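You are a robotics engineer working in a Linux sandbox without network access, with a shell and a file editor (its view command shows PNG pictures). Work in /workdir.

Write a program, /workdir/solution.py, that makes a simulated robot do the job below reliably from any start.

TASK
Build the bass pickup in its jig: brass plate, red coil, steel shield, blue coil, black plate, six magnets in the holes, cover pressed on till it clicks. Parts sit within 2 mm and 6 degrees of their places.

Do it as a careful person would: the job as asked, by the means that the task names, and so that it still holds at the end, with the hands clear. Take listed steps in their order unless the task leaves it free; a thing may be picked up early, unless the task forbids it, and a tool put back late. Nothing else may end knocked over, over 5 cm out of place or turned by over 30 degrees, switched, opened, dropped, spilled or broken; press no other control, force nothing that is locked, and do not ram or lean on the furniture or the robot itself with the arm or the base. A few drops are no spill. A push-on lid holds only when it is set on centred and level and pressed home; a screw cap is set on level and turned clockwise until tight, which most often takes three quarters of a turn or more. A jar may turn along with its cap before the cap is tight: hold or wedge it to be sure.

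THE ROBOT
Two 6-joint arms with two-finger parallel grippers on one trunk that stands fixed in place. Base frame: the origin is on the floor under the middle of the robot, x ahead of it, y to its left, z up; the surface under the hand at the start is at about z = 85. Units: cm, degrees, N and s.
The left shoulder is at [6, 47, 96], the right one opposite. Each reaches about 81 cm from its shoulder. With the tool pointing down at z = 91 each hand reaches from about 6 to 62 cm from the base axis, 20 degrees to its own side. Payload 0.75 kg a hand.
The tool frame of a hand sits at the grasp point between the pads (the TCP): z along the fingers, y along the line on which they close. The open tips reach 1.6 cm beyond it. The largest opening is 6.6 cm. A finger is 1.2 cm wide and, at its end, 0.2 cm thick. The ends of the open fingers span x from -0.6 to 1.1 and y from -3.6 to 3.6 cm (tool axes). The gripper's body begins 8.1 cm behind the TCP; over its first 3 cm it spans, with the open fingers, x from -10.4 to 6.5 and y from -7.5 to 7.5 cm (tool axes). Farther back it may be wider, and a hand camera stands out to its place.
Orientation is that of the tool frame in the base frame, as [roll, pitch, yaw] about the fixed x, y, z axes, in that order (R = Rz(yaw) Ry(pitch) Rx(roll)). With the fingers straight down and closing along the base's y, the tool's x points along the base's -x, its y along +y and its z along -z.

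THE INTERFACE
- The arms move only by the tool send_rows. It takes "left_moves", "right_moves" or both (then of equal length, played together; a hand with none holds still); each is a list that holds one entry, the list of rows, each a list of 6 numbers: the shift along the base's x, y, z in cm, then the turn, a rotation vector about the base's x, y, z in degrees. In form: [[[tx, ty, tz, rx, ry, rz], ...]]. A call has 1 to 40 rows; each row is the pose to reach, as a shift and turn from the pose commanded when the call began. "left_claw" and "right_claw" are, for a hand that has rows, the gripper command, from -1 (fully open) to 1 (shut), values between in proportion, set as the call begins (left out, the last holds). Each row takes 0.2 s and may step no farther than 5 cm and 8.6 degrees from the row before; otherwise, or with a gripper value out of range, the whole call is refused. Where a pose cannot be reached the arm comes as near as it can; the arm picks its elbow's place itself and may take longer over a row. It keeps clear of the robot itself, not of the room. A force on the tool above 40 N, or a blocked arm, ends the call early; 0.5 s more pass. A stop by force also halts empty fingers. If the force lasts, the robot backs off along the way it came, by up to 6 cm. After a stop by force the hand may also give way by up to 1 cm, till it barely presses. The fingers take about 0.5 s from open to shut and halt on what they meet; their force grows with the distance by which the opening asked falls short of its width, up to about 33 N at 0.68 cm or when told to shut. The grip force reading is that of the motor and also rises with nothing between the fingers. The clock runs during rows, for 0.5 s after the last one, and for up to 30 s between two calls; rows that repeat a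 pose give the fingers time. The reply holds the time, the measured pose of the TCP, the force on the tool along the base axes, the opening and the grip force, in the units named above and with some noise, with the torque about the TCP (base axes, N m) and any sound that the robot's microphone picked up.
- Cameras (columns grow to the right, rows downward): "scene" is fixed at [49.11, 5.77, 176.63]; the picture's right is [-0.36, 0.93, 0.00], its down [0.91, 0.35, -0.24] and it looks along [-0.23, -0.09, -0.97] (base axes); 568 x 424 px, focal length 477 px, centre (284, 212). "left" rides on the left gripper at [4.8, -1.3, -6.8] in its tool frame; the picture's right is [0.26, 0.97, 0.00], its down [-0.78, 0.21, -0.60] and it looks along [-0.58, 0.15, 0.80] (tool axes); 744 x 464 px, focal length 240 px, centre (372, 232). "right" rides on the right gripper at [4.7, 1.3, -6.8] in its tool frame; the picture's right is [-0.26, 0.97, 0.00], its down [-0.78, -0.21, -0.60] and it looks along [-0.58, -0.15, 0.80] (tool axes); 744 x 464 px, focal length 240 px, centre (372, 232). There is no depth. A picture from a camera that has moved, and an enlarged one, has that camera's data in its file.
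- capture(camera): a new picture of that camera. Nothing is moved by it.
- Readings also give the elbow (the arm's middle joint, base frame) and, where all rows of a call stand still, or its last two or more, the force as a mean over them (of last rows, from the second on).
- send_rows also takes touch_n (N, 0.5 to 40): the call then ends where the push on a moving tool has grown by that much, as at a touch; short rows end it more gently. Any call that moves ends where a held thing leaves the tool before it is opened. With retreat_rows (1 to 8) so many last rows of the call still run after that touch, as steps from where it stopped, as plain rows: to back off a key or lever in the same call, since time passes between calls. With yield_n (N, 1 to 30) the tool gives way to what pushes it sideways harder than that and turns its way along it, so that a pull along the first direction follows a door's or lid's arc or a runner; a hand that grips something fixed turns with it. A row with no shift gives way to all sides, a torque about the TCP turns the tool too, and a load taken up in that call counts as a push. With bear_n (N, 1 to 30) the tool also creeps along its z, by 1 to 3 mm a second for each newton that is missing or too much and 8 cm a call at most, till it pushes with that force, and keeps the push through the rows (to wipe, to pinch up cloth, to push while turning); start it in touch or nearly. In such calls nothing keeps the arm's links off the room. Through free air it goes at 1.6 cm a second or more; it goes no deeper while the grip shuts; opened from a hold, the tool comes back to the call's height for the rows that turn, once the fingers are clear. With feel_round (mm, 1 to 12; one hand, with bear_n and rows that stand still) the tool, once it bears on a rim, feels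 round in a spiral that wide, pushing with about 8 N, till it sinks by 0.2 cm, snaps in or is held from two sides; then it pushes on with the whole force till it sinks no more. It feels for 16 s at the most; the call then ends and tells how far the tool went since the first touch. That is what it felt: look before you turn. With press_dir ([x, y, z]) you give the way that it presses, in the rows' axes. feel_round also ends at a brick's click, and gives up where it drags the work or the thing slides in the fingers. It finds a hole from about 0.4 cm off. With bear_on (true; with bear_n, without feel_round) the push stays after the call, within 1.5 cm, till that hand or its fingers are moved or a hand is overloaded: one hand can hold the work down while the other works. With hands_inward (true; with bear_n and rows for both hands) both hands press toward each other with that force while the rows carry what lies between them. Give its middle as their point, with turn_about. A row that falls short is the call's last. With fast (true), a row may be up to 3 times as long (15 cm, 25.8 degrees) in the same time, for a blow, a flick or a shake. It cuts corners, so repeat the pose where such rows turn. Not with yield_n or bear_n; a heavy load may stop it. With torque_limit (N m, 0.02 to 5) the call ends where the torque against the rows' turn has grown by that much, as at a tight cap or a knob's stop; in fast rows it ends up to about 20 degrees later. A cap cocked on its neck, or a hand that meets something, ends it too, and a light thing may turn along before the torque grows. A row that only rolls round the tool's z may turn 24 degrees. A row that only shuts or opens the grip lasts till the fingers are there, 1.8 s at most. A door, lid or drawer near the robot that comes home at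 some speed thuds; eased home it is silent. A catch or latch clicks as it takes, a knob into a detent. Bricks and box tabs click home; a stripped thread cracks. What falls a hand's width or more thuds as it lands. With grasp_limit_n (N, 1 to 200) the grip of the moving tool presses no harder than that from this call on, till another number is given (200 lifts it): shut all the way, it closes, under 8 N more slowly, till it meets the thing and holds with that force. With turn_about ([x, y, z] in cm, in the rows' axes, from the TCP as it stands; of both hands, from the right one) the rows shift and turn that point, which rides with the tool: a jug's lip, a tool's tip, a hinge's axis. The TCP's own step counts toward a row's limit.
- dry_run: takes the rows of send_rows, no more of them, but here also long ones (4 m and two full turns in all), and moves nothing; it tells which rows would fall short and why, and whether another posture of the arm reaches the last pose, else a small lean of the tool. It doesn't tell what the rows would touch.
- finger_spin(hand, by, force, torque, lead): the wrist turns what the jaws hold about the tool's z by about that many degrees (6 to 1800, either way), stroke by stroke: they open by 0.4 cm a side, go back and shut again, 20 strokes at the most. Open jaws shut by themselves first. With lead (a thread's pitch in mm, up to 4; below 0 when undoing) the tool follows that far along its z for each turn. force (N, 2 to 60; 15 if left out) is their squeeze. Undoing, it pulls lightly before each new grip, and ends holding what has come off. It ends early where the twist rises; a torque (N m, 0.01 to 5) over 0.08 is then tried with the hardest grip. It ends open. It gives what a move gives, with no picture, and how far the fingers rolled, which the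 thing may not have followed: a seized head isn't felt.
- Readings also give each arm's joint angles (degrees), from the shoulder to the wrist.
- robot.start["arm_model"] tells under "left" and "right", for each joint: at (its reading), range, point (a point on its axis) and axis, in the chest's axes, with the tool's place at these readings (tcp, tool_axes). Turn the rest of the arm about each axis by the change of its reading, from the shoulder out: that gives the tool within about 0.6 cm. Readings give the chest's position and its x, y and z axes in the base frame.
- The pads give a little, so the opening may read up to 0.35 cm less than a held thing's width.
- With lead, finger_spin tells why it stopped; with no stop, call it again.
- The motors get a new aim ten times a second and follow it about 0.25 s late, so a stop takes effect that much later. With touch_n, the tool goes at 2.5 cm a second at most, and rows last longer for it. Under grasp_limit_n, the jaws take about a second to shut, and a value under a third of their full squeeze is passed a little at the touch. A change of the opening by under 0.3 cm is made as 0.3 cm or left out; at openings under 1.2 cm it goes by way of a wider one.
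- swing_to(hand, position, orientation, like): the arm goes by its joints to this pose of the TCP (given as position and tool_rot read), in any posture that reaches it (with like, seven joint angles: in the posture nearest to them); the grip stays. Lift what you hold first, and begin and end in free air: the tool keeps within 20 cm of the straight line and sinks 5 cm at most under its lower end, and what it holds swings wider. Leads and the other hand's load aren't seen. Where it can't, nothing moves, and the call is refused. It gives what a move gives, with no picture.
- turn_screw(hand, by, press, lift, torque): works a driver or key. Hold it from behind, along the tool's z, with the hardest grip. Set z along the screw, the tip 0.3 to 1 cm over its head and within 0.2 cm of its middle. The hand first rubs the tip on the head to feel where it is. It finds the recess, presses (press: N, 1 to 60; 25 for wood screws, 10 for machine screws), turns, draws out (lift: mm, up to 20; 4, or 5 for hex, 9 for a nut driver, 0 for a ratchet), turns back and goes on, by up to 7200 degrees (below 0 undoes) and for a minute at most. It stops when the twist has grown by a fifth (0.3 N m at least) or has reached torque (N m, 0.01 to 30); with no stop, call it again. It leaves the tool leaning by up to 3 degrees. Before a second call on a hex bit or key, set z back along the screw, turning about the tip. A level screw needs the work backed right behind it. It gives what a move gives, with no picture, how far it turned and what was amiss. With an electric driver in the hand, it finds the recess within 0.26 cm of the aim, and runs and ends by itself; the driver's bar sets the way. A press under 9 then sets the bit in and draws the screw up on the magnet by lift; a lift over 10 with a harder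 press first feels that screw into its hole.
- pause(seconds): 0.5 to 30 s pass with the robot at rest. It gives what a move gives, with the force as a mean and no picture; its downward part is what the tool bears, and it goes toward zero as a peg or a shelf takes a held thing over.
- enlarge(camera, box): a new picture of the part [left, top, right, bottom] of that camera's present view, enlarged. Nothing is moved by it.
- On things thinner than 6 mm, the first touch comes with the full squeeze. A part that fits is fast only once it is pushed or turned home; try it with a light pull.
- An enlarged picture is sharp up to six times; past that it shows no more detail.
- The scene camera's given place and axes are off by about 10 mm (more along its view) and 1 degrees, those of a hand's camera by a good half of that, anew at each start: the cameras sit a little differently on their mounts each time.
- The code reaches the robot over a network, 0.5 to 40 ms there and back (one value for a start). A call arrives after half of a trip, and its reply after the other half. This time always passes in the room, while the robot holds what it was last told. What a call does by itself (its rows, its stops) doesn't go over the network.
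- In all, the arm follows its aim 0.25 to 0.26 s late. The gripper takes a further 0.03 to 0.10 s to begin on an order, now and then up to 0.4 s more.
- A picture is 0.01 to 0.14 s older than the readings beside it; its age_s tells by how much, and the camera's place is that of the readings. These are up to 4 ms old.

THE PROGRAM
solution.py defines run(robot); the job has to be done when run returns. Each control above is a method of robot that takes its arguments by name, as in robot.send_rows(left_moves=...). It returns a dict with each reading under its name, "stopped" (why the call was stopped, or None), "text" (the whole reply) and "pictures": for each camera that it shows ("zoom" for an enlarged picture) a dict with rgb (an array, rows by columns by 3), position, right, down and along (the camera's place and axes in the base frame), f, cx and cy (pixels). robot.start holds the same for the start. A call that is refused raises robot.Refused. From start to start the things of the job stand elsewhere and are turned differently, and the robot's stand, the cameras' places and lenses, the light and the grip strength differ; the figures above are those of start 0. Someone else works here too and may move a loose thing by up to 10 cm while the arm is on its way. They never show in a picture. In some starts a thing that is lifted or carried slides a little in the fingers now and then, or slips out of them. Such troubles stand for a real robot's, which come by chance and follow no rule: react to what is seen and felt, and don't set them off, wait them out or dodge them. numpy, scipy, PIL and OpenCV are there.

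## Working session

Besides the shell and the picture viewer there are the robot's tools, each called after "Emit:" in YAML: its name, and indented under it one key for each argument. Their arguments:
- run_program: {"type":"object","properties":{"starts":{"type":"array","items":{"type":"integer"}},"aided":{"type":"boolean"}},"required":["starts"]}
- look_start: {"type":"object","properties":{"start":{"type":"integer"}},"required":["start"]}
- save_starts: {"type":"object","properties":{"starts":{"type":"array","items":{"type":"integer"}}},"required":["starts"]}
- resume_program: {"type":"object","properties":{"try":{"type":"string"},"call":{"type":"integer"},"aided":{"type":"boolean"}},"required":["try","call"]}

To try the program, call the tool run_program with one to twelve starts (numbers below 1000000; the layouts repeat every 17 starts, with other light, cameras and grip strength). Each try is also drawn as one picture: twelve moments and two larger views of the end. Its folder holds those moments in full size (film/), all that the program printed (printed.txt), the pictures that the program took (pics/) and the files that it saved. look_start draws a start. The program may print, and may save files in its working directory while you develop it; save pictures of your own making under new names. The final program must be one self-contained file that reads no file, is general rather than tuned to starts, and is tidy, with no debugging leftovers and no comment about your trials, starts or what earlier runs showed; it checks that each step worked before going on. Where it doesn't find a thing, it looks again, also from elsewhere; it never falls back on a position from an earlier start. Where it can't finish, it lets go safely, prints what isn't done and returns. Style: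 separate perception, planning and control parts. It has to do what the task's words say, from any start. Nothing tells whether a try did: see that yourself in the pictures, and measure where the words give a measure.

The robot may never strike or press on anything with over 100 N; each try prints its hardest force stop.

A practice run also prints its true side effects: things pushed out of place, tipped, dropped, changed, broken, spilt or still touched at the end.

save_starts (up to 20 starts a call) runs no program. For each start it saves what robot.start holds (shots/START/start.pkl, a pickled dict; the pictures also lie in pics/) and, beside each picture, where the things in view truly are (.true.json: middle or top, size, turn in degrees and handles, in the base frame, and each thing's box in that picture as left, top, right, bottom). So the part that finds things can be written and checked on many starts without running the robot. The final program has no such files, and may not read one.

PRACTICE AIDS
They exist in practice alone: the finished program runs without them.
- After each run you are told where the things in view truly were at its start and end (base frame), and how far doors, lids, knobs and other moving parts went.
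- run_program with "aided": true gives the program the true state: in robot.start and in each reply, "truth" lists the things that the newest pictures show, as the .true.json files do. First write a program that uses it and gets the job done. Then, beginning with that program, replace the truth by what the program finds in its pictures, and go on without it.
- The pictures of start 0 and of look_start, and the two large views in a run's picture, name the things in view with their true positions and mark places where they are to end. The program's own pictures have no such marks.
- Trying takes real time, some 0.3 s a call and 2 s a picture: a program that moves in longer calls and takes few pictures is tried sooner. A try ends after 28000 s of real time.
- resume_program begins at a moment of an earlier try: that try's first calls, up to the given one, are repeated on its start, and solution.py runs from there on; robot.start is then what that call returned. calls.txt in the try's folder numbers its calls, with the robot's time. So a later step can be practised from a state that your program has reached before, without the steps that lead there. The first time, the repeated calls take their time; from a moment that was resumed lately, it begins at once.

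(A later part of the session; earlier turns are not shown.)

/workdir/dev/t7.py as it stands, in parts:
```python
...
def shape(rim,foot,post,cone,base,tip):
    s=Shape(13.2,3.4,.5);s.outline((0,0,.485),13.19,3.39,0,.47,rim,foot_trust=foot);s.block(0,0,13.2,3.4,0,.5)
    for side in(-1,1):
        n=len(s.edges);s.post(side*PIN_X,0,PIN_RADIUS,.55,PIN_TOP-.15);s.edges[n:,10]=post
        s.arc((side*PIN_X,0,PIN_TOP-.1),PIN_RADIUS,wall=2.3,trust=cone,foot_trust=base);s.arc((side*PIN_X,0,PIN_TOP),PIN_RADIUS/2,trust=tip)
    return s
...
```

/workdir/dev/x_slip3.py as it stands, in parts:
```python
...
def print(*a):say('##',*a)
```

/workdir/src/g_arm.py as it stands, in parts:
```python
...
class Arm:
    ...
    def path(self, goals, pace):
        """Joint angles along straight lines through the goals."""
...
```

View /workdir/runs/039_start182/film.png

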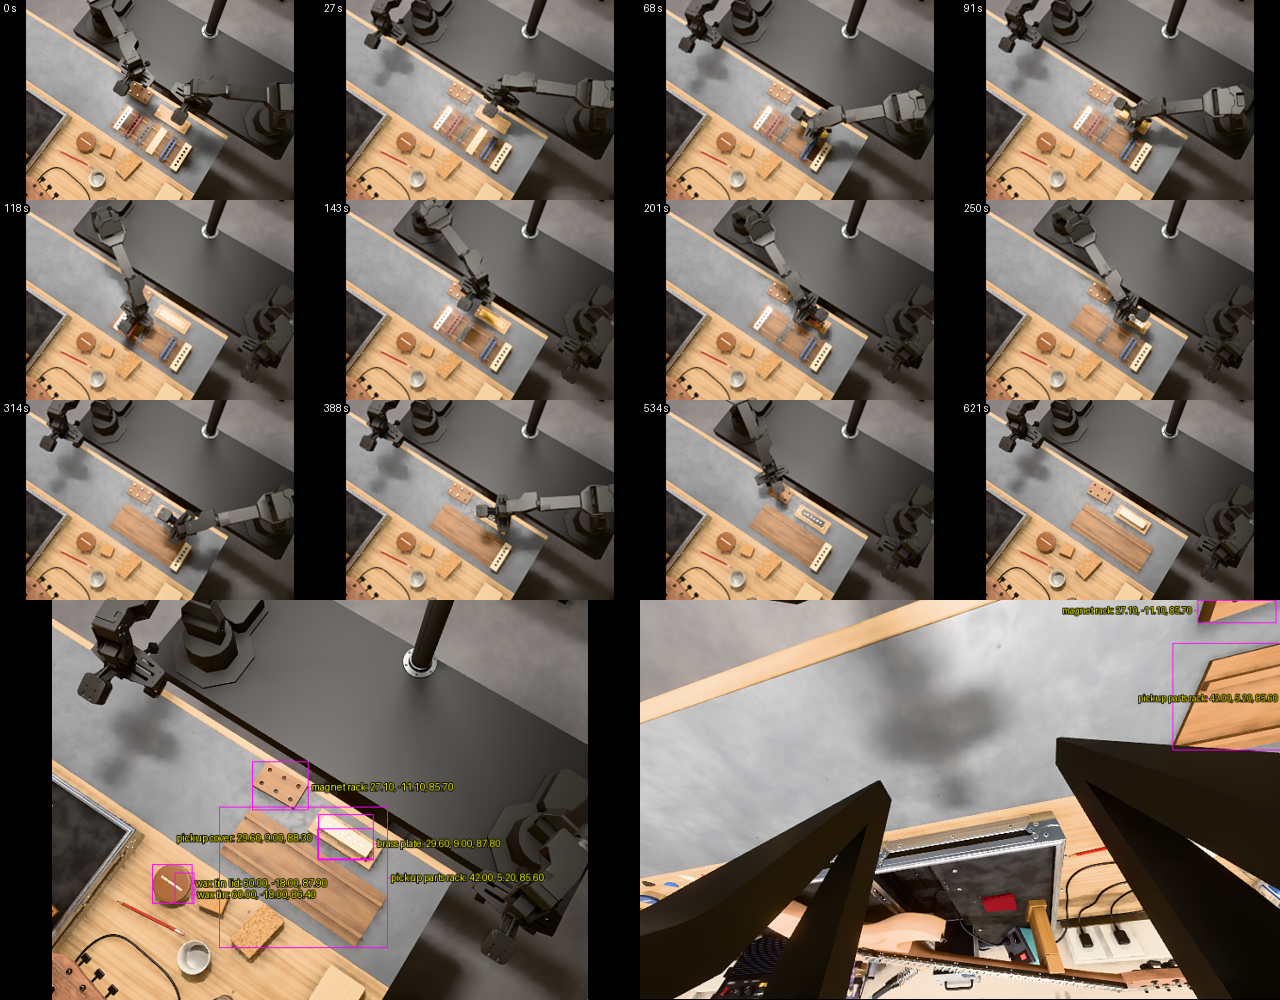

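```bash
cd /workdir && ls runs/039_start182/pics | head -8; ls runs/039_start182/pics | wc -l; for s in 182 184; do echo "## $s"; ls runs/039_start$s/pics | grep scene | grep png; grep -v -E "s (send_rows|capture)$" runs/039_start$s/calls.txt | head -5 | cut -c1-200; done
```

```text
000_left.json
000_left.png
000_right.json
000_right.png
000_scene.json
000_scene.png
002_left.json
002_left.png
206
## 182
000_scene.png
015_scene.png
095_scene.png
## 184
000_scene.png
015_scene.png
139_scene.png
```

```bash
cd /workdir && cat > dev/t46.py <<'EOF'
# montage: hand pictures round the slips
import glob,cv2,numpy as np,os
rows=[]
for s,n in((182,95),(184,139)):
    fs=sorted(glob.glob(f'runs/039_start{s}/pics/*_right.png'));num=lambda f:int(os.path.basename(f)[:3])
    before=[f for f in fs if num(f)<n][-2:];after=[f for f in fs if num(f)>n][1:4:2]
    ims=[]
    for f in before+after:
        im=cv2.resize(cv2.imread(f),(446,278));cv2.putText(im,f'{s}:{num(f)}',(4,18),0,.6,(255,255,0),2);ims.append(im)
    rows.append(np.hstack(ims))
cv2.imwrite('dev/a.png',np.vstack(rows))
EOF
python dev/t46.py
cat > dev/t47.py <<'EOF'
# order of the coils: first and last hand picture with a big red / blue patch between the fingers
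import glob,cv2,numpy as np,os,sys
for d in sorted(glob.glob(sys.argv[1])):
    seen={'red':[],'blue':[]}
    for f in sorted(glob.glob(d+'/pics/*_left.png')+glob.glob(d+'/pics/*_right.png')):
        b,g,r=cv2.imread(f)[60:300,300:450].astype(float).transpose(2,0,1);n=int(os.path.basename(f)[:3])
        if np.mean((r>1.7*g+10)&(r>1.7*b+10)&(np.abs(g-b)<25))>.08:seen['red'].append(n)
        if np.mean((b>1.6*r+15))>.08:seen['blue'].append(n)
    print(d[-3:],{k:(v[0],v[-1],len(v)) if v else None for k,v in seen.items()})
EOF
python dev/t47.py 'runs/039_start*'
```

```text
180 {'red': (63, 105, 7), 'blue': (148, 181, 7)}
181 {'red': (65, 99, 7), 'blue': (155, 183, 7)}
182 {'red': (74, 159, 12), 'blue': (200, 230, 7)}
183 {'red': (70, 103, 7), 'blue': (140, 174, 7)}
184 {'red': (81, 121, 7), 'blue': (186, 224, 7)}
185 {'red': (67, 144, 17), 'blue': (187, 216, 7)}
186 {'red': (75, 108, 7), 'blue': (156, 183, 7)}
187 {'red': (84, 117, 7), 'blue': (156, 185, 7)}
188 {'red': (64, 101, 7), 'blue': (138, 205, 17)}
189 {'red': (75, 112, 7), 'blue': (155, 181, 7)}
190 {'red': (87, 143, 10), 'blue': (185, 216, 7)}
191 {'red': (76, 115, 7), 'blue': (153, 181, 7)}
```

View /workdir/dev/a.png

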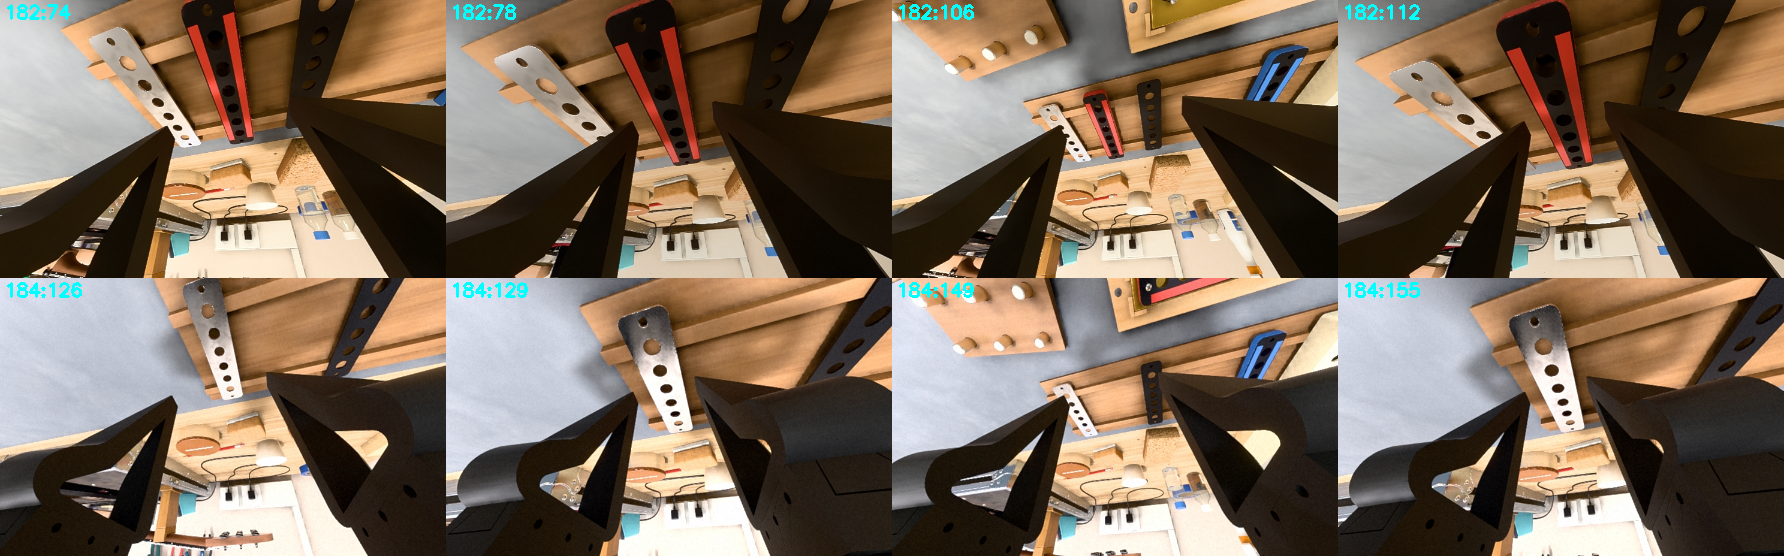

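Emit:
run_program:
  starts: [192,193,194,195,196,2468,13579,48213,270519,604127,777781,931406]

```text
start 192: the program ran to its end; ended at 545 s after 409 calls; force stops 0; side effects: none; picture: runs/040_start192/film.png
truly, at the start (base frame, cm): brass plate middle [42.4, 1.9, 87.7], turned -1.0 degrees; red coil middle [42.2, -10.9, 86.8], turned -1.0 degrees; steel shield middle [42.1, -17.1, 86.4], turned -1.0 degrees; blue coil middle [42.5, 8.3, 86.8], turned -1.0 degrees; black plate middle [42.3, -4.7, 86.4], turned -1.0 degrees; pole magnet middle [28.1, -16.1, 86.9], turned -105.0 degrees; pole magnet middle [27.1, -19.9, 86.9], turned -105.0 degrees; pole magnet middle [26.0, -23.8, 86.9], turned -105.0 degrees; pole magnet middle [31.8, -17.0, 86.9], turned -105.0 degrees; pole magnet middle [30.7, -20.9, 86.9], turned -105.0 degrees; pole magnet middle [29.7, -24.8, 86.9], turned -105.0 degrees; pickup cover middle [42.6, 14.9, 87.6], turned -1.0 degrees; pickup parts rack middle [42.3, -1.3, 85.6], turned -91.0 degrees; magnet rack middle [28.9, -20.4, 85.7], turned -105.0 degrees; wax tin lid middle [60.0, -28.0, 87.9], turned -90.0 degrees; wax tin middle [60.0, -28.0, 86.4], turned -90.0 degrees
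truly, at the end (base frame, cm): brass plate middle [29.6, -1.0, 87.8], turned -90.0 degrees; black plate middle [29.6, -0.9, 89.2], turned 90.0 degrees; pole magnet middle [29.7, 3.3, 88.3], turned -94.0 degrees; pole magnet middle [29.6, -0.1, 88.3], turned -97.0 degrees; pole magnet middle [29.7, -3.5, 88.3], turned -91.0 degrees; pole magnet middle [29.6, 1.6, 88.3], turned -90.0 degrees; pole magnet middle [29.6, -1.8, 88.3], turned -88.0 degrees; pole magnet middle [29.6, -5.2, 88.3], turned -88.0 degrees; pickup cover middle [29.6, -1.0, 88.3], turned -90.0 degrees; magnet rack middle [28.7, -20.7, 85.7], turned -105.0 degrees; wax tin lid middle [60.0, -28.0, 87.9], turned -90.0 degrees; wax tin middle [60.0, -28.0, 86.4], turned -90.0 degrees; felt buffing block middle [58.0, -18.0, 86.5], turned -78.0 degrees
The pickup is built.

start 193: the program ran to its end; ended at 584 s after 435 calls; force stops 0; side effects: none; picture: runs/040_start193/film.png
truly, at the start (base frame, cm): brass plate middle [47.4, 0.6, 87.7], turned -1.0 degrees; red coil middle [47.1, -12.2, 86.8], turned -1.0 degrees; steel shield middle [47.0, -18.4, 86.4], turned -1.0 degrees; blue coil middle [47.5, 7.0, 86.8], turned -1.0 degrees; black plate middle [47.2, -6.0, 86.4], turned -1.0 degrees; pole magnet middle [33.1, -14.3, 86.9], turned -97.0 degrees; pole magnet middle [32.6, -18.2, 86.9], turned -97.0 degrees; pole magnet middle [32.1, -22.2, 86.9], turned -97.0 degrees; pole magnet middle [36.9, -14.7, 86.9], turned -97.0 degrees; pole magnet middle [36.4, -18.7, 86.9], turned -97.0 degrees; pole magnet middle [35.9, -22.7, 86.9], turned -97.0 degrees; pickup cover middle [47.6, 13.6, 87.6], turned -1.0 degrees; magnet rack middle [34.5, -18.5, 85.7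], turned -97.0 degrees; pickup parts rack middle [47.3, -2.6, 85.6], turned -91.0 degrees; felt buffing block middle [63.0, -18.0, 86.5], turned -78.0 degrees; sanding block middle [63.0, -6.0, 86.5], turned -10.0 degrees
truly, at the end (base frame, cm): brass plate middle [34.6, -1.0, 87.8], turned -90.0 degrees; black plate middle [34.7, -1.0, 89.2], turned 90.0 degrees; pole magnet middle [34.7, 3.3, 88.3], turned -87.0 degrees; pole magnet middle [34.7, -0.1, 88.3], turned -81.0 degrees; pole magnet middle [34.7, -3.5, 88.3], turned -84.0 degrees; pole magnet middle [34.7, 1.6, 88.3], turned -73.0 degrees; pole magnet middle [34.6, -1.8, 88.3], turned -79.0 degrees; pole magnet middle [34.6, -5.2, 88.3], turned -84.0 degrees; pickup cover middle [34.6, -1.0, 88.3], turned -90.0 degrees; magnet rack middle [34.1, -18.9, 85.7], turned -97.0 degrees
The pickup is built.

start 194: the program ran to its end; ended at 551 s after 432 calls; force stops 0; side effects: none; picture: runs/040_start194/film.png
truly, at the start (base frame, cm): brass plate middle [42.8, 16.9, 87.7], turned 2.0 degrees; red coil middle [43.2, 4.1, 86.8], turned 2.0 degrees; steel shield middle [43.5, -2.1, 86.4], turned 2.0 degrees; blue coil middle [42.6, 23.3, 86.8], turned 2.0 degrees; black plate middle [43.0, 10.3, 86.4], turned 2.0 degrees; pole magnet middle [27.4, -8.0, 86.9], turned -89.0 degrees; pole magnet middle [27.5, -12.0, 86.9], turned -89.0 degrees; pole magnet middle [27.5, -16.0, 86.9], turned -89.0 degrees; pole magnet middle [31.2, -7.9, 86.9], turned -89.0 degrees; pole magnet middle [31.3, -11.9, 86.9], turned -89.0 degrees; pole magnet middle [31.3, -15.9, 86.9], turned -89.0 degrees; pickup cover middle [42.3, 29.9, 87.6], turned 2.0 degrees; magnet rack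 middle [29.4, -12.0, 85.7], turned -89.0 degrees; pickup parts rack middle [42.9, 13.7, 85.6], turned -88.0 degrees; felt buffing block middle [58.0, -8.0, 86.5], turned -78.0 degrees; sanding block middle [58.0, 4.0, 86.5], turned -10.0 degrees
truly, at the end (base frame, cm): brass plate middle [29.6, 9.0, 87.8], turned -90.0 degrees; black plate middle [29.6, 9.0, 89.2], turned -90.0 degrees; pole magnet middle [29.6, 13.2, 88.3], turned -71.0 degrees; pole magnet middle [29.6, 8.1, 88.3], turned -74.0 degrees; pole magnet middle [29.6, 6.4, 88.3], turned -72.0 degrees; pole magnet middle [29.6, 11.5, 88.3], turned -78.0 degrees; pole magnet middle [29.6, 9.8, 88.3], turned -72.0 degrees; pole magnet middle [29.6, 4.7, 88.3], turned -73.0 degrees; pickup cover middle [29.6, 9.0, 88.3], turned -90.0 degrees; magnet rack middle [29.2, -12.1, 85.7], turned -89.0 degrees; pickup parts rack middle [42.9, 13.7, 85.6], turned -88.0 degrees
The pickup is built.

start 195: the program ran to its end; ended at 579 s after 438 calls; force stops 0; side effects: none; picture: runs/040_start195/film.png
truly, at the start (base frame, cm): brass plate middle [47.4, 6.8, 87.7], turned 0.0 degrees; red coil middle [47.3, -6.0, 86.8], turned 0.0 degrees; steel shield middle [47.3, -12.2, 86.4], turned 0.0 degrees; blue coil middle [47.4, 13.2, 86.8], turned 0.0 degrees; black plate middle [47.3, 0.2, 86.4], turned 0.0 degrees; pole magnet middle [32.5, -3.9, 86.9], turned -94.0 degrees; pole magnet middle [32.2, -7.9, 86.9], turned -94.0 degrees; pole magnet middle [31.9, -11.9, 86.9], turned -94.0 degrees; pole magnet middle [36.3, -4.2, 86.9], turned -94.0 degrees; pole magnet middle [36.0, -8.2, 86.9], turned -94.0 degrees; pole magnet middle [35.7, -12.2, 86.9], turned -94.0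 degrees; pickup cover middle [47.5, 19.8, 87.6], turned 0.0 degrees; magnet rack middle [34.1, -8.1, 85.7], turned -94.0 degrees; pickup parts rack middle [47.4, 3.6, 85.6], turned -90.0 degrees; felt buffing block middle [63.0, -8.0, 86.5], turned -78.0 degrees; sanding block middle [63.0, 4.0, 86.5], turned -10.0 degrees
truly, at the end (base frame, cm): black plate middle [34.7, 9.0, 89.2], turned -90.0 degrees; pole magnet middle [34.6, 13.2, 88.3], turned -76.0 degrees; pole magnet middle [34.7, 9.8, 88.3], turned -85.0 degrees; pole magnet middle [34.7, 6.4, 88.3], turned -88.0 degrees; pole magnet middle [34.7, 11.5, 88.3], turned -86.0 degrees; pole magnet middle [34.7, 8.1, 88.3], turned -85.0 degrees; pole magnet middle [34.7, 4.7, 88.3], turned -81.0 degrees; pickup cover middle [34.6, 9.0, 88.3], turned -90.0 degrees; magnet rack middle [34.0, -8.2, 85.7], turned -95.0 degrees
The pickup is built.

start 196: the program ran to its end; ended at 566 s after 431 calls; force stops 0; side effects: none; picture: runs/040_start196/film.png
truly, at the start (base frame, cm): brass plate middle [47.8, 8.0, 87.7], turned -1.0 degrees; red coil middle [47.6, -4.8, 86.8], turned -1.0 degrees; steel shield middle [47.5, -11.0, 86.4], turned -1.0 degrees; blue coil middle [47.9, 14.4, 86.8], turned -1.0 degrees; black plate middle [47.7, 1.4, 86.4], turned -1.0 degrees; pole magnet middle [32.2, -6.1, 86.9], turned -91.0 degrees; pole magnet middle [32.1, -10.1, 86.9], turned -91.0 degrees; pole magnet middle [32.0, -14.1, 86.9], turned -91.0 degrees; pole magnet middle [36.0, -6.2, 86.9], turned -91.0 degrees; pole magnet middle [35.9, -10.2, 86.9], turned -91.0 degrees; pole magnet middle [35.8, -14.2, 86.9], turned -91.0 degrees; pickup cover middle [48.0, 21.0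, 87.6], turned -1.0 degrees; magnet rack middle [34.0, -10.2, 85.7], turned -91.0 degrees; pickup parts rack middle [47.7, 4.8, 85.6], turned -91.0 degrees; felt buffing block middle [63.0, -8.0, 86.5], turned -78.0 degrees; wax tin lid middle [65.0, -18.0, 87.9], turned -90.0 degrees
truly, at the end (base frame, cm): black plate middle [34.6, 9.0, 89.2], turned -90.0 degrees; pole magnet middle [34.6, 13.2, 88.3], turned -75.0 degrees; pole magnet middle [34.6, 9.8, 88.3], turned -79.0 degrees; pole magnet middle [34.6, 4.7, 88.3], turned -88.0 degrees; pole magnet middle [34.6, 11.5, 88.3], turned -110.0 degrees; pole magnet middle [34.6, 8.1, 88.3], turned -78.0 degrees; pole magnet middle [34.6, 6.4, 88.3], turned -76.0 degrees; pickup cover middle [34.6, 9.0, 88.3], turned -90.0 degrees; magnet rack middle [33.9, -10.2, 85.7], turned -92.0 degrees
The pickup is built.

start 2468: the program ran to its end; ended at 572 s after 429 calls; force stops 0; side effects: none; picture: runs/040_start2468/film.png
truly, at the start (base frame, cm): brass plate middle [47.4, 5.8, 87.7], turned 1.0 degrees; red coil middle [47.6, -7.0, 86.8], turned 1.0 degrees; steel shield middle [47.7, -13.2, 86.4], turned 1.0 degrees; blue coil middle [47.4, 12.2, 86.8], turned 1.0 degrees; black plate middle [47.5, -0.8, 86.4], turned 1.0 degrees; pole magnet middle [32.2, -9.9, 86.9], turned -81.0 degrees; pole magnet middle [32.8, -13.8, 86.9], turned -81.0 degrees; pole magnet middle [33.4, -17.8, 86.9], turned -81.0 degrees; pole magnet middle [36.0, -9.3, 86.9], turned -81.0 degrees; pole magnet middle [36.6, -13.3, 86.9], turned -81.0 degrees; pole magnet middle [37.2, -17.2, 86.9], turned -81.0 degrees; pickup cover middle [47.3, 18.8, 87.6], turned 1.0 degrees; magnet rack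 middle [34.7, -13.6, 85.7], turned -81.0 degrees; pickup parts rack middle [47.5, 2.6, 85.6], turned -89.0 degrees; felt buffing block middle [63.0, -8.0, 86.5], turned -78.0 degrees; sanding block middle [63.0, 4.0, 86.5], turned -10.0 degrees
truly, at the end (base frame, cm): brass plate middle [34.6, 9.0, 87.8], turned -90.0 degrees; black plate middle [34.7, 9.0, 89.2], turned 90.0 degrees; pole magnet middle [34.6, 11.5, 88.3], turned -66.0 degrees; pole magnet middle [34.6, 8.1, 88.3], turned -70.0 degrees; pole magnet middle [34.6, 4.7, 88.3], turned -73.0 degrees; pole magnet middle [34.6, 13.2, 88.3], turned -69.0 degrees; pole magnet middle [34.6, 9.8, 88.3], turned -66.0 degrees; pole magnet middle [34.6, 6.4, 88.3], turned -63.0 degrees; pickup cover middle [34.6, 9.0, 88.3], turned -90.0 degrees; magnet rack middle [34.6, -13.7, 85.7], turned -82.0 degrees
The pickup is built.

start 13579: the program ran to its end; ended at 527 s after 383 calls; force stops 0; side effects: none; picture: runs/040_start13579/film.png
truly, at the start (base frame, cm): brass plate middle [48.3, 1.6, 87.7], turned 0.0 degrees; red coil middle [48.2, -11.2, 86.8], turned 0.0 degrees; steel shield middle [48.2, -17.4, 86.4], turned 0.0 degrees; blue coil middle [48.3, 8.0, 86.8], turned 0.0 degrees; black plate middle [48.3, -5.0, 86.4], turned 0.0 degrees; pole magnet middle [33.1, -18.0, 86.9], turned -104.0 degrees; pole magnet middle [32.1, -21.9, 86.9], turned -104.0 degrees; pole magnet middle [31.1, -25.8, 86.9], turned -104.0 degrees; pole magnet middle [36.8, -19.0, 86.9], turned -104.0 degrees; pole magnet middle [35.8, -22.8, 86.9], turned -104.0 degrees; pole magnet middle [34.8, -26.7, 86.9], turned -104.0 degrees; pickup cover middle [48.3, 14.6, 87.6], turned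 0.0 degrees; pickup parts rack middle [48.3, -1.6, 85.6], turned -90.0 degrees; magnet rack middle [33.9, -22.4, 85.7], turned -104.0 degrees; sanding block middle [63.0, -6.0, 86.5], turned -10.0 degrees; felt buffing block middle [63.0, -18.0, 86.5], turned -78.0 degrees
truly, at the end (base frame, cm): brass plate middle [34.6, -1.0, 87.8], turned -90.0 degrees; black plate middle [34.6, -1.0, 89.2], turned 90.0 degrees; pole magnet middle [34.6, 3.3, 88.3], turned -95.0 degrees; pole magnet middle [34.6, -0.1, 88.3], turned -91.0 degrees; pole magnet middle [34.6, -3.5, 88.3], turned -84.0 degrees; pole magnet middle [34.6, 1.6, 88.3], turned -86.0 degrees; pole magnet middle [34.6, -1.8, 88.3], turned -81.0 degrees; pole magnet middle [34.6, -5.2, 88.3], turned -83.0 degrees; pickup cover middle [34.6, -1.0, 88.3], turned -90.0 degrees; magnet rack middle [33.6, -22.8, 85.7], turned -104.0 degrees
The pickup is built.

start 48213: the program ran to its end; ended at 536 s after 402 calls; force stops 0; side effects: none; picture: runs/040_start48213/film.png
truly, at the start (base frame, cm): brass plate middle [47.8, 1.3, 87.7], turned -2.0 degrees; red coil middle [47.4, -11.5, 86.8], turned -2.0 degrees; steel shield middle [47.2, -17.7, 86.4], turned -2.0 degrees; blue coil middle [48.1, 7.7, 86.8], turned -2.0 degrees; black plate middle [47.6, -5.3, 86.4], turned -2.0 degrees; pole magnet middle [31.3, -19.0, 86.9], turned -80.0 degrees; pole magnet middle [31.9, -23.0, 86.9], turned -80.0 degrees; pole magnet middle [32.6, -26.9, 86.9], turned -80.0 degrees; pole magnet middle [35.0, -18.4, 86.9], turned -80.0 degrees; pole magnet middle [35.7, -22.3, 86.9], turned -80.0 degrees; pole magnet middle [36.3, -26.3, 86.9], turned -80.0 degrees; pickup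 cover middle [48.3, 14.3, 87.6], turned -2.0 degrees; magnet rack middle [33.8, -22.6, 85.7], turned -80.0 degrees; pickup parts rack middle [47.7, -1.9, 85.6], turned -92.0 degrees; felt buffing block middle [63.0, -23.0, 86.5], turned -78.0 degrees; sanding block middle [63.0, -11.0, 86.5], turned -10.0 degrees
truly, at the end (base frame, cm): brass plate middle [34.6, -6.0, 87.8], turned -90.0 degrees; pole magnet middle [34.6, -3.4, 88.3], turned -76.0 degrees; pole magnet middle [34.6, -6.8, 88.3], turned -68.0 degrees; pole magnet middle [34.6, -10.2, 88.3], turned -69.0 degrees; pole magnet middle [34.6, -1.7, 88.3], turned -68.0 degrees; pole magnet middle [34.6, -5.1, 88.3], turned -66.0 degrees; pole magnet middle [34.6, -8.5, 88.3], turned -62.0 degrees; pickup cover middle [34.6, -6.0, 88.3], turned -90.0 degrees; magnet rack middle [33.5, -23.0, 85.7], turned -80.0 degrees; wax tin lid middle [65.0, -33.0, 87.9], turned -90.0 degrees
The pickup is built.

start 270519: the program ran to its end; ended at 552 s after 414 calls; force stops 0; side effects: none; picture: runs/040_start270519/film.png
truly, at the start (base frame, cm): brass plate middle [42.3, 12.4, 87.7], turned 1.0 degrees; red coil middle [42.6, -0.4, 86.8], turned 1.0 degrees; steel shield middle [42.8, -6.6, 86.4], turned 1.0 degrees; blue coil middle [42.1, 18.8, 86.8], turned 1.0 degrees; black plate middle [42.5, 5.8, 86.4], turned 1.0 degrees; pole magnet middle [26.1, -5.7, 86.9], turned -94.0 degrees; pole magnet middle [25.9, -9.7, 86.9], turned -94.0 degrees; pole magnet middle [25.6, -13.7, 86.9], turned -94.0 degrees; pole magnet middle [29.9, -6.0, 86.9], turned -94.0 degrees; pole magnet middle [29.7, -10.0, 86.9], turned -94.0 degrees; pole magnet middle [29.4, -14.0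, 86.9], turned -94.0 degrees; pickup cover middle [42.0, 25.4, 87.6], turned 1.0 degrees; magnet rack middle [27.8, -9.9, 85.7], turned -94.0 degrees; pickup parts rack middle [42.4, 9.2, 85.6], turned -89.0 degrees; felt buffing block middle [58.0, -8.0, 86.5], turned -78.0 degrees; wax tin lid middle [60.0, -18.0, 87.9], turned -90.0 degrees
truly, at the end (base frame, cm): black plate middle [29.6, 9.0, 89.2], turned -90.0 degrees; pole magnet middle [29.6, 13.3, 88.3], turned -77.0 degrees; pole magnet middle [29.6, 9.9, 88.3], turned -76.0 degrees; pole magnet middle [29.6, 6.5, 88.3], turned -96.0 degrees; pole magnet middle [29.6, 11.6, 88.3], turned -94.0 degrees; pole magnet middle [29.6, 8.2, 88.3], turned -86.0 degrees; pole magnet middle [29.6, 4.8, 88.3], turned -85.0 degrees; pickup cover middle [29.6, 9.0, 88.3], turned -90.0 degrees; magnet rack middle [27.6, -10.3, 85.7], turned -96.0 degrees; pickup parts rack middle [42.4, 9.2, 85.6], turned -88.0 degrees; wax tin lid middle [60.0, -18.0, 87.9], turned -90.0 degrees
The pickup is built.

start 604127: the program ran to its end; ended at 520 s after 398 calls; force stops 0; side effects: none; picture: runs/040_start604127/film.png
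truly, at the start (base frame, cm): brass plate middle [42.3, 12.4, 87.7], turned 1.0 degrees; red coil middle [42.6, -0.4, 86.8], turned 1.0 degrees; steel shield middle [42.8, -6.6, 86.4], turned 1.0 degrees; blue coil middle [42.1, 18.8, 86.8], turned 1.0 degrees; black plate middle [42.5, 5.8, 86.4], turned 1.0 degrees; pole magnet middle [26.1, -5.7, 86.9], turned -94.0 degrees; pole magnet middle [25.9, -9.7, 86.9], turned -94.0 degrees; pole magnet middle [25.6, -13.7, 86.9], turned -94.0 degrees; pole magnet middle [29.9, -6.0, 86.9], turned -94.0 degrees; pole magnet middle [29.7, -10.0, 86.9], turned -94.0 degrees; pole magnet middle [29.4, -14.0, 86.9], turned -94.0 degrees; pickup cover middle [42.0, 25.4, 87.6], turned 1.0 degrees; magnet rack middle [27.8, -9.9, 85.7], turned -94.0 degrees; pickup parts rack middle [42.4, 9.2, 85.6], turned -89.0 degrees; sanding block middle [58.0, 4.0, 86.5], turned -10.0 degrees; felt buffing block middle [58.0, -8.0, 86.5], turned -78.0 degrees
truly, at the end (base frame, cm): brass plate middle [29.6, 9.0, 87.8], turned -90.0 degrees; black plate middle [29.6, 9.0, 89.2], turned -90.0 degrees; pole magnet middle [29.6, 13.2, 88.3], turned -80.0 degrees; pole magnet middle [29.6, 9.8, 88.3], turned -86.0 degrees; pole magnet middle [29.6, 6.4, 88.3], turned -87.0 degrees; pole magnet middle [29.6, 11.5, 88.3], turned -80.0 degrees; pole magnet middle [29.6, 8.1, 88.3], turned -86.0 degrees; pole magnet middle [29.6, 4.7, 88.3], turned -82.0 degrees; pickup cover middle [29.6, 9.0, 88.3], turned -90.0 degrees; magnet rack middle [27.6, -10.2, 85.7], turned -94.0 degrees; pickup parts rack middle [42.4, 9.2, 85.6], turned -89.0 degrees
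The pickup is built.

start 777781: the program ran to its end; ended at 585 s after 455 calls; force stops 0; side effects: none; picture: runs/040_start777781/film.png
truly, at the start (base frame, cm): brass plate middle [53.2, 5.2, 87.7], turned 0.0 degrees; red coil middle [53.2, -7.6, 86.8], turned 0.0 degrees; steel shield middle [53.2, -13.8, 86.4], turned 0.0 degrees; blue coil middle [53.2, 11.6, 86.8], turned 0.0 degrees; black plate middle [53.2, -1.4, 86.4], turned 0.0 degrees; pole magnet middle [37.4, -11.5, 86.9], turned -101.0 degrees; pole magnet middle [36.6, -15.5, 86.9], turned -101.0 degrees; pole magnet middle [35.8, -19.4, 86.9], turned -101.0 degrees; pole magnet middle [41.1, -12.3, 86.9], turned -101.0 degrees; pole magnet middle [40.4, -16.2, 86.9], turned -101.0 degrees; pole magnet middle [39.6, -20.1, 86.9], turned -101.0 degrees; pickup cover middle [53.2, 18.2, 87.6], turned 0.0 degrees; magnet rack middle [38.5, -15.8, 85.7], turned -101.0 degrees; pickup parts rack middle [53.2, 2.0, 85.6], turned -90.0 degrees
truly, at the end (base frame, cm): brass plate middle [39.6, 4.0, 87.8], turned -90.0 degrees; black plate middle [39.6, 4.0, 89.2], turned 90.0 degrees; pole magnet middle [39.6, 8.2, 88.3], turned -106.0 degrees; pole magnet middle [39.6, 4.8, 88.3], turned -92.0 degrees; pole magnet middle [39.6, 1.4, 88.3], turned -88.0 degrees; pole magnet middle [39.6, 6.5, 88.3], turned -87.0 degrees; pole magnet middle [39.6, 3.1, 88.3], turned -83.0 degrees; pole magnet middle [39.6, -0.3, 88.3], turned -87.0 degrees; pickup cover middle [39.6, 4.0, 88.3], turned -90.0 degrees; magnet rack middle [38.2, -16.0, 85.7], turned -100.0 degrees
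The pickup is built.

start 931406: the program ran to its end; ended at 568 s after 434 calls; force stops 0; side effects: none; picture: runs/040_start931406/film.png
truly, at the start (base frame, cm): brass plate middle [53.0, -1.3, 87.7], turned -3.0 degrees; red coil middle [52.4, -14.1, 86.8], turned -3.0 degrees; steel shield middle [52.1, -20.3, 86.4], turned -3.0 degrees; blue coil middle [53.3, 5.1, 86.8], turned -3.0 degrees; black plate middle [52.7, -7.9, 86.4], turned -3.0 degrees; pole magnet middle [37.2, -16.0, 86.9], turned -96.0 degrees; pole magnet middle [36.8, -20.0, 86.9], turned -96.0 degrees; pole magnet middle [36.3, -24.0, 86.9], turned -96.0 degrees; pole magnet middle [41.0, -16.5, 86.9], turned -96.0 degrees; pole magnet middle [40.5, -20.4, 86.9], turned -96.0 degrees; pole magnet middle [40.1, -24.4, 86.9], turned -96.0 degrees; pickup cover middle [53.6, 11.7, 87.6], turned -3.0 degrees; magnet rack middle [38.7, -20.2, 85.7], turned -96.0 degrees; pickup parts rack middle [52.8, -4.5, 85.6], turned -93.0 degrees
truly, at the end (base frame, cm): brass plate middle [39.6, -1.0, 87.8], turned 90.0 degrees; black plate middle [39.6, -0.9, 89.2], turned 90.0 degrees; pole magnet middle [39.6, 3.3, 88.3], turned -82.0 degrees; pole magnet middle [39.6, -0.1, 88.3], turned -83.0 degrees; pole magnet middle [39.6, -3.5, 88.3], turned -84.0 degrees; pole magnet middle [39.6, 1.6, 88.3], turned -80.0 degrees; pole magnet middle [39.7, -1.8, 88.3], turned -81.0 degrees; pole magnet middle [39.6, -5.2, 88.3], turned -74.0 degrees; pickup cover middle [39.6, -1.0, 88.3], turned -91.0 degrees; magnet rack middle [38.6, -20.3, 85.7], turned -97.0 degrees
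The pickup is built.
```

```bash
cd /workdir && cmp solution.py dev/final_039.py && cmp solution.py runs/040_start931406/solution.py && echo same; python dev/t47.py 'runs/040_start*'; cat runs/039_*/printed.txt runs/040_*/printed.txt | cut -c1-120 | sort | uniq -c; python - <<'EOF'
import glob,cv2,numpy as np,os
ims=[]
for d in sorted(glob.glob('runs/039_start*')+glob.glob('runs/040_start*')):
    im=cv2.imread(sorted(glob.glob(d+'/film/*.png'))[-1]);h,w=im.shape[:2]
    im=cv2.resize(im[int(.22*h):int(.92*h),int(.15*w):int(.85*w)],(300,224));cv2.putText(im,d.split('start')[1],(4,18),0,.6,(255,255,0),2);ims.append(im)
grid=np.vstack([np.hstack(ims[i:i+6]) for i in range(0,24,6)])
fs=sorted(glob.glob('runs/040_start48213/pics/*_left.png')+glob.glob('runs/040_start48213/pics/*_right.png'));num=lambda f:int(os.path.basename(f)[:3])
row=[]
for n in (105,140,180,215,360,400):
    f=min(fs,key=lambda f:abs(num(f)-n));im=cv2.resize(cv2.imread(f)[:373,122:622],(300,224));cv2.putText(im,f'48213:{num(f)}',(4,18),0,.6,(255,255,0),2);row.append(im)
cv2.imwrite('dev/a.png',np.vstack([grid,np.hstack(row)]))
EOF
```

```text
same
579 {'red': (70, 102, 7), 'blue': (140, 171, 7)}
192 {'red': (81, 112, 7), 'blue': (153, 187, 7)}
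193 {'red': (73, 113, 7), 'blue': (158, 194, 7)}
194 {'red': (69, 102, 7), 'blue': (143, 178, 7)}
195 {'red': (72, 115, 7), 'blue': (178, 203, 6)}
196 {'red': (87, 119, 7), 'blue': (159, 190, 7)}
468 {'red': (72, 107, 7), 'blue': (153, 184, 7)}
519 {'red': (70, 104, 7), 'blue': (148, 178, 7)}
213 {'red': (66, 101, 7), 'blue': (142, 183, 10)}
127 {'red': (68, 106, 7), 'blue': (148, 176, 7)}
781 {'red': (68, 112, 7), 'blue': (169, 218, 8)}
406 {'red': (69, 102, 7), 'blue': (147, 188, 10)}
     24 The pickup is built.
      2 Trying again, as the right hand was stopped: stopped in row 6 (right hand): the held thing left the tool; the commanded 
```

View /workdir/dev/a.png

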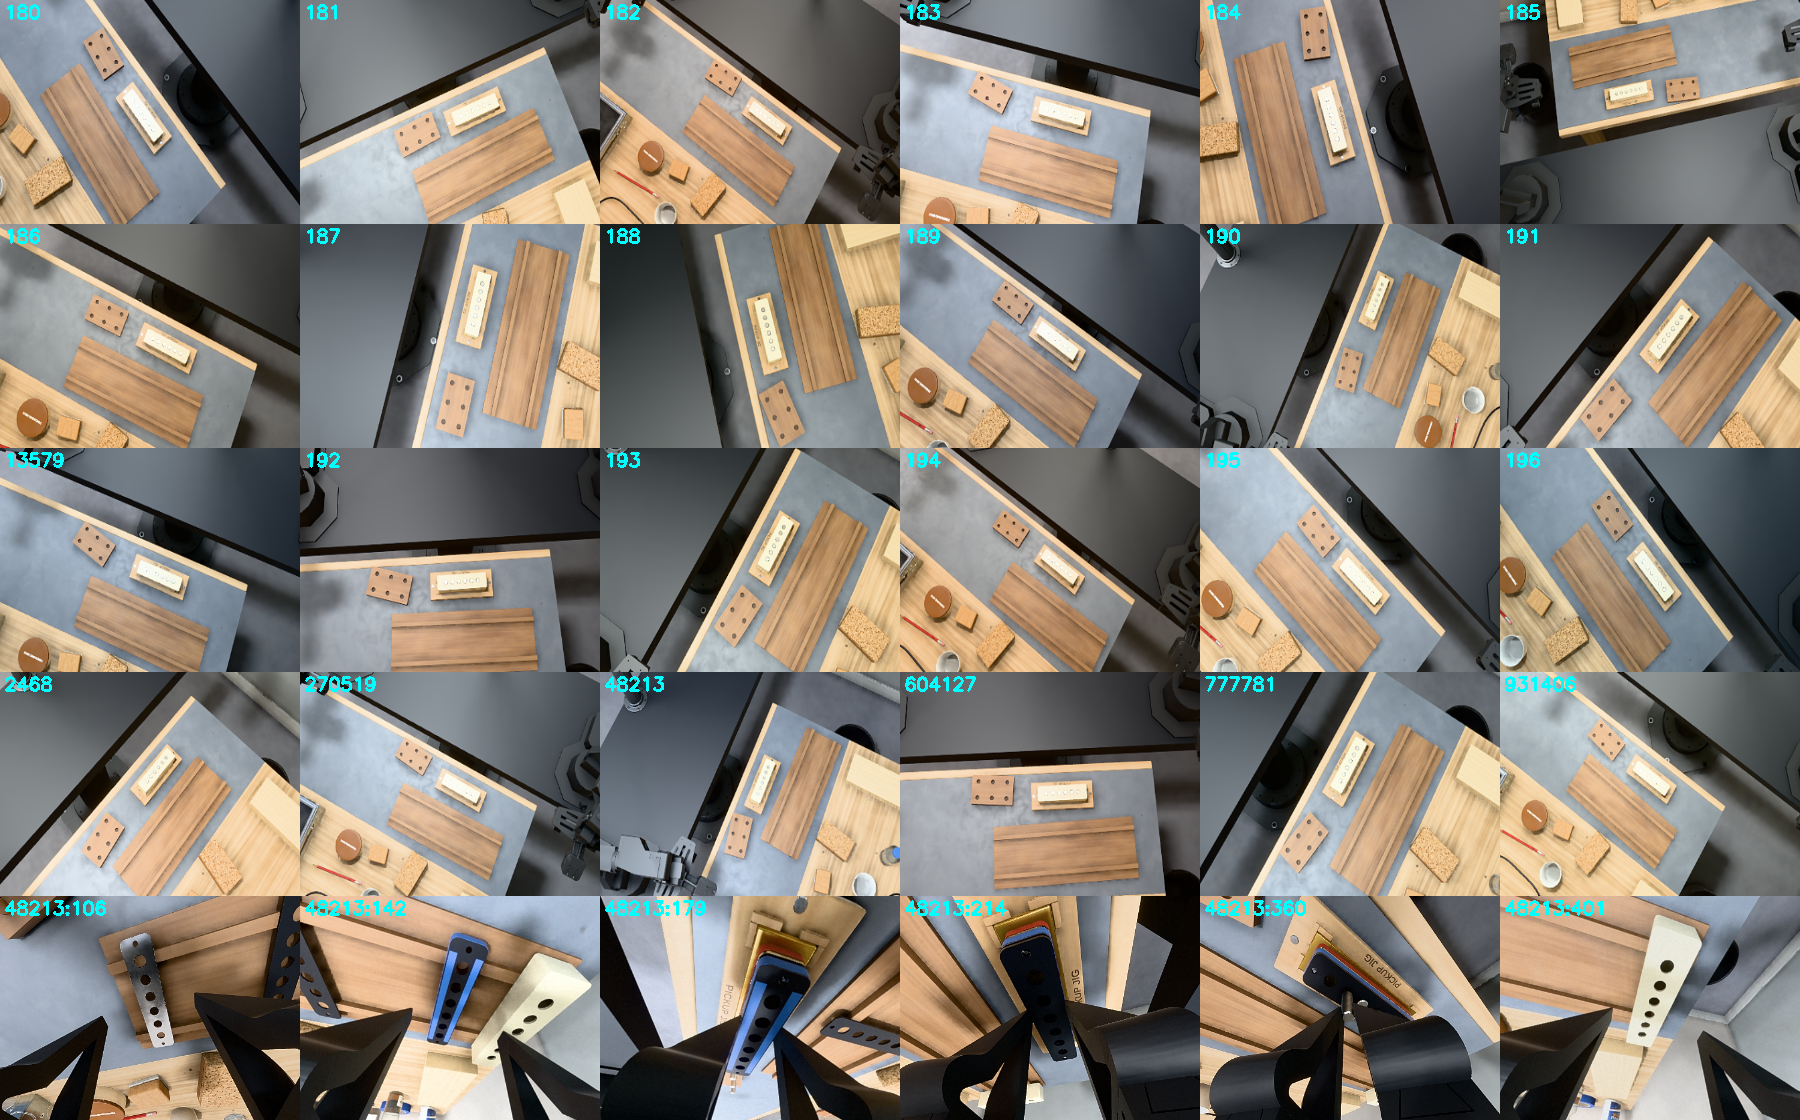

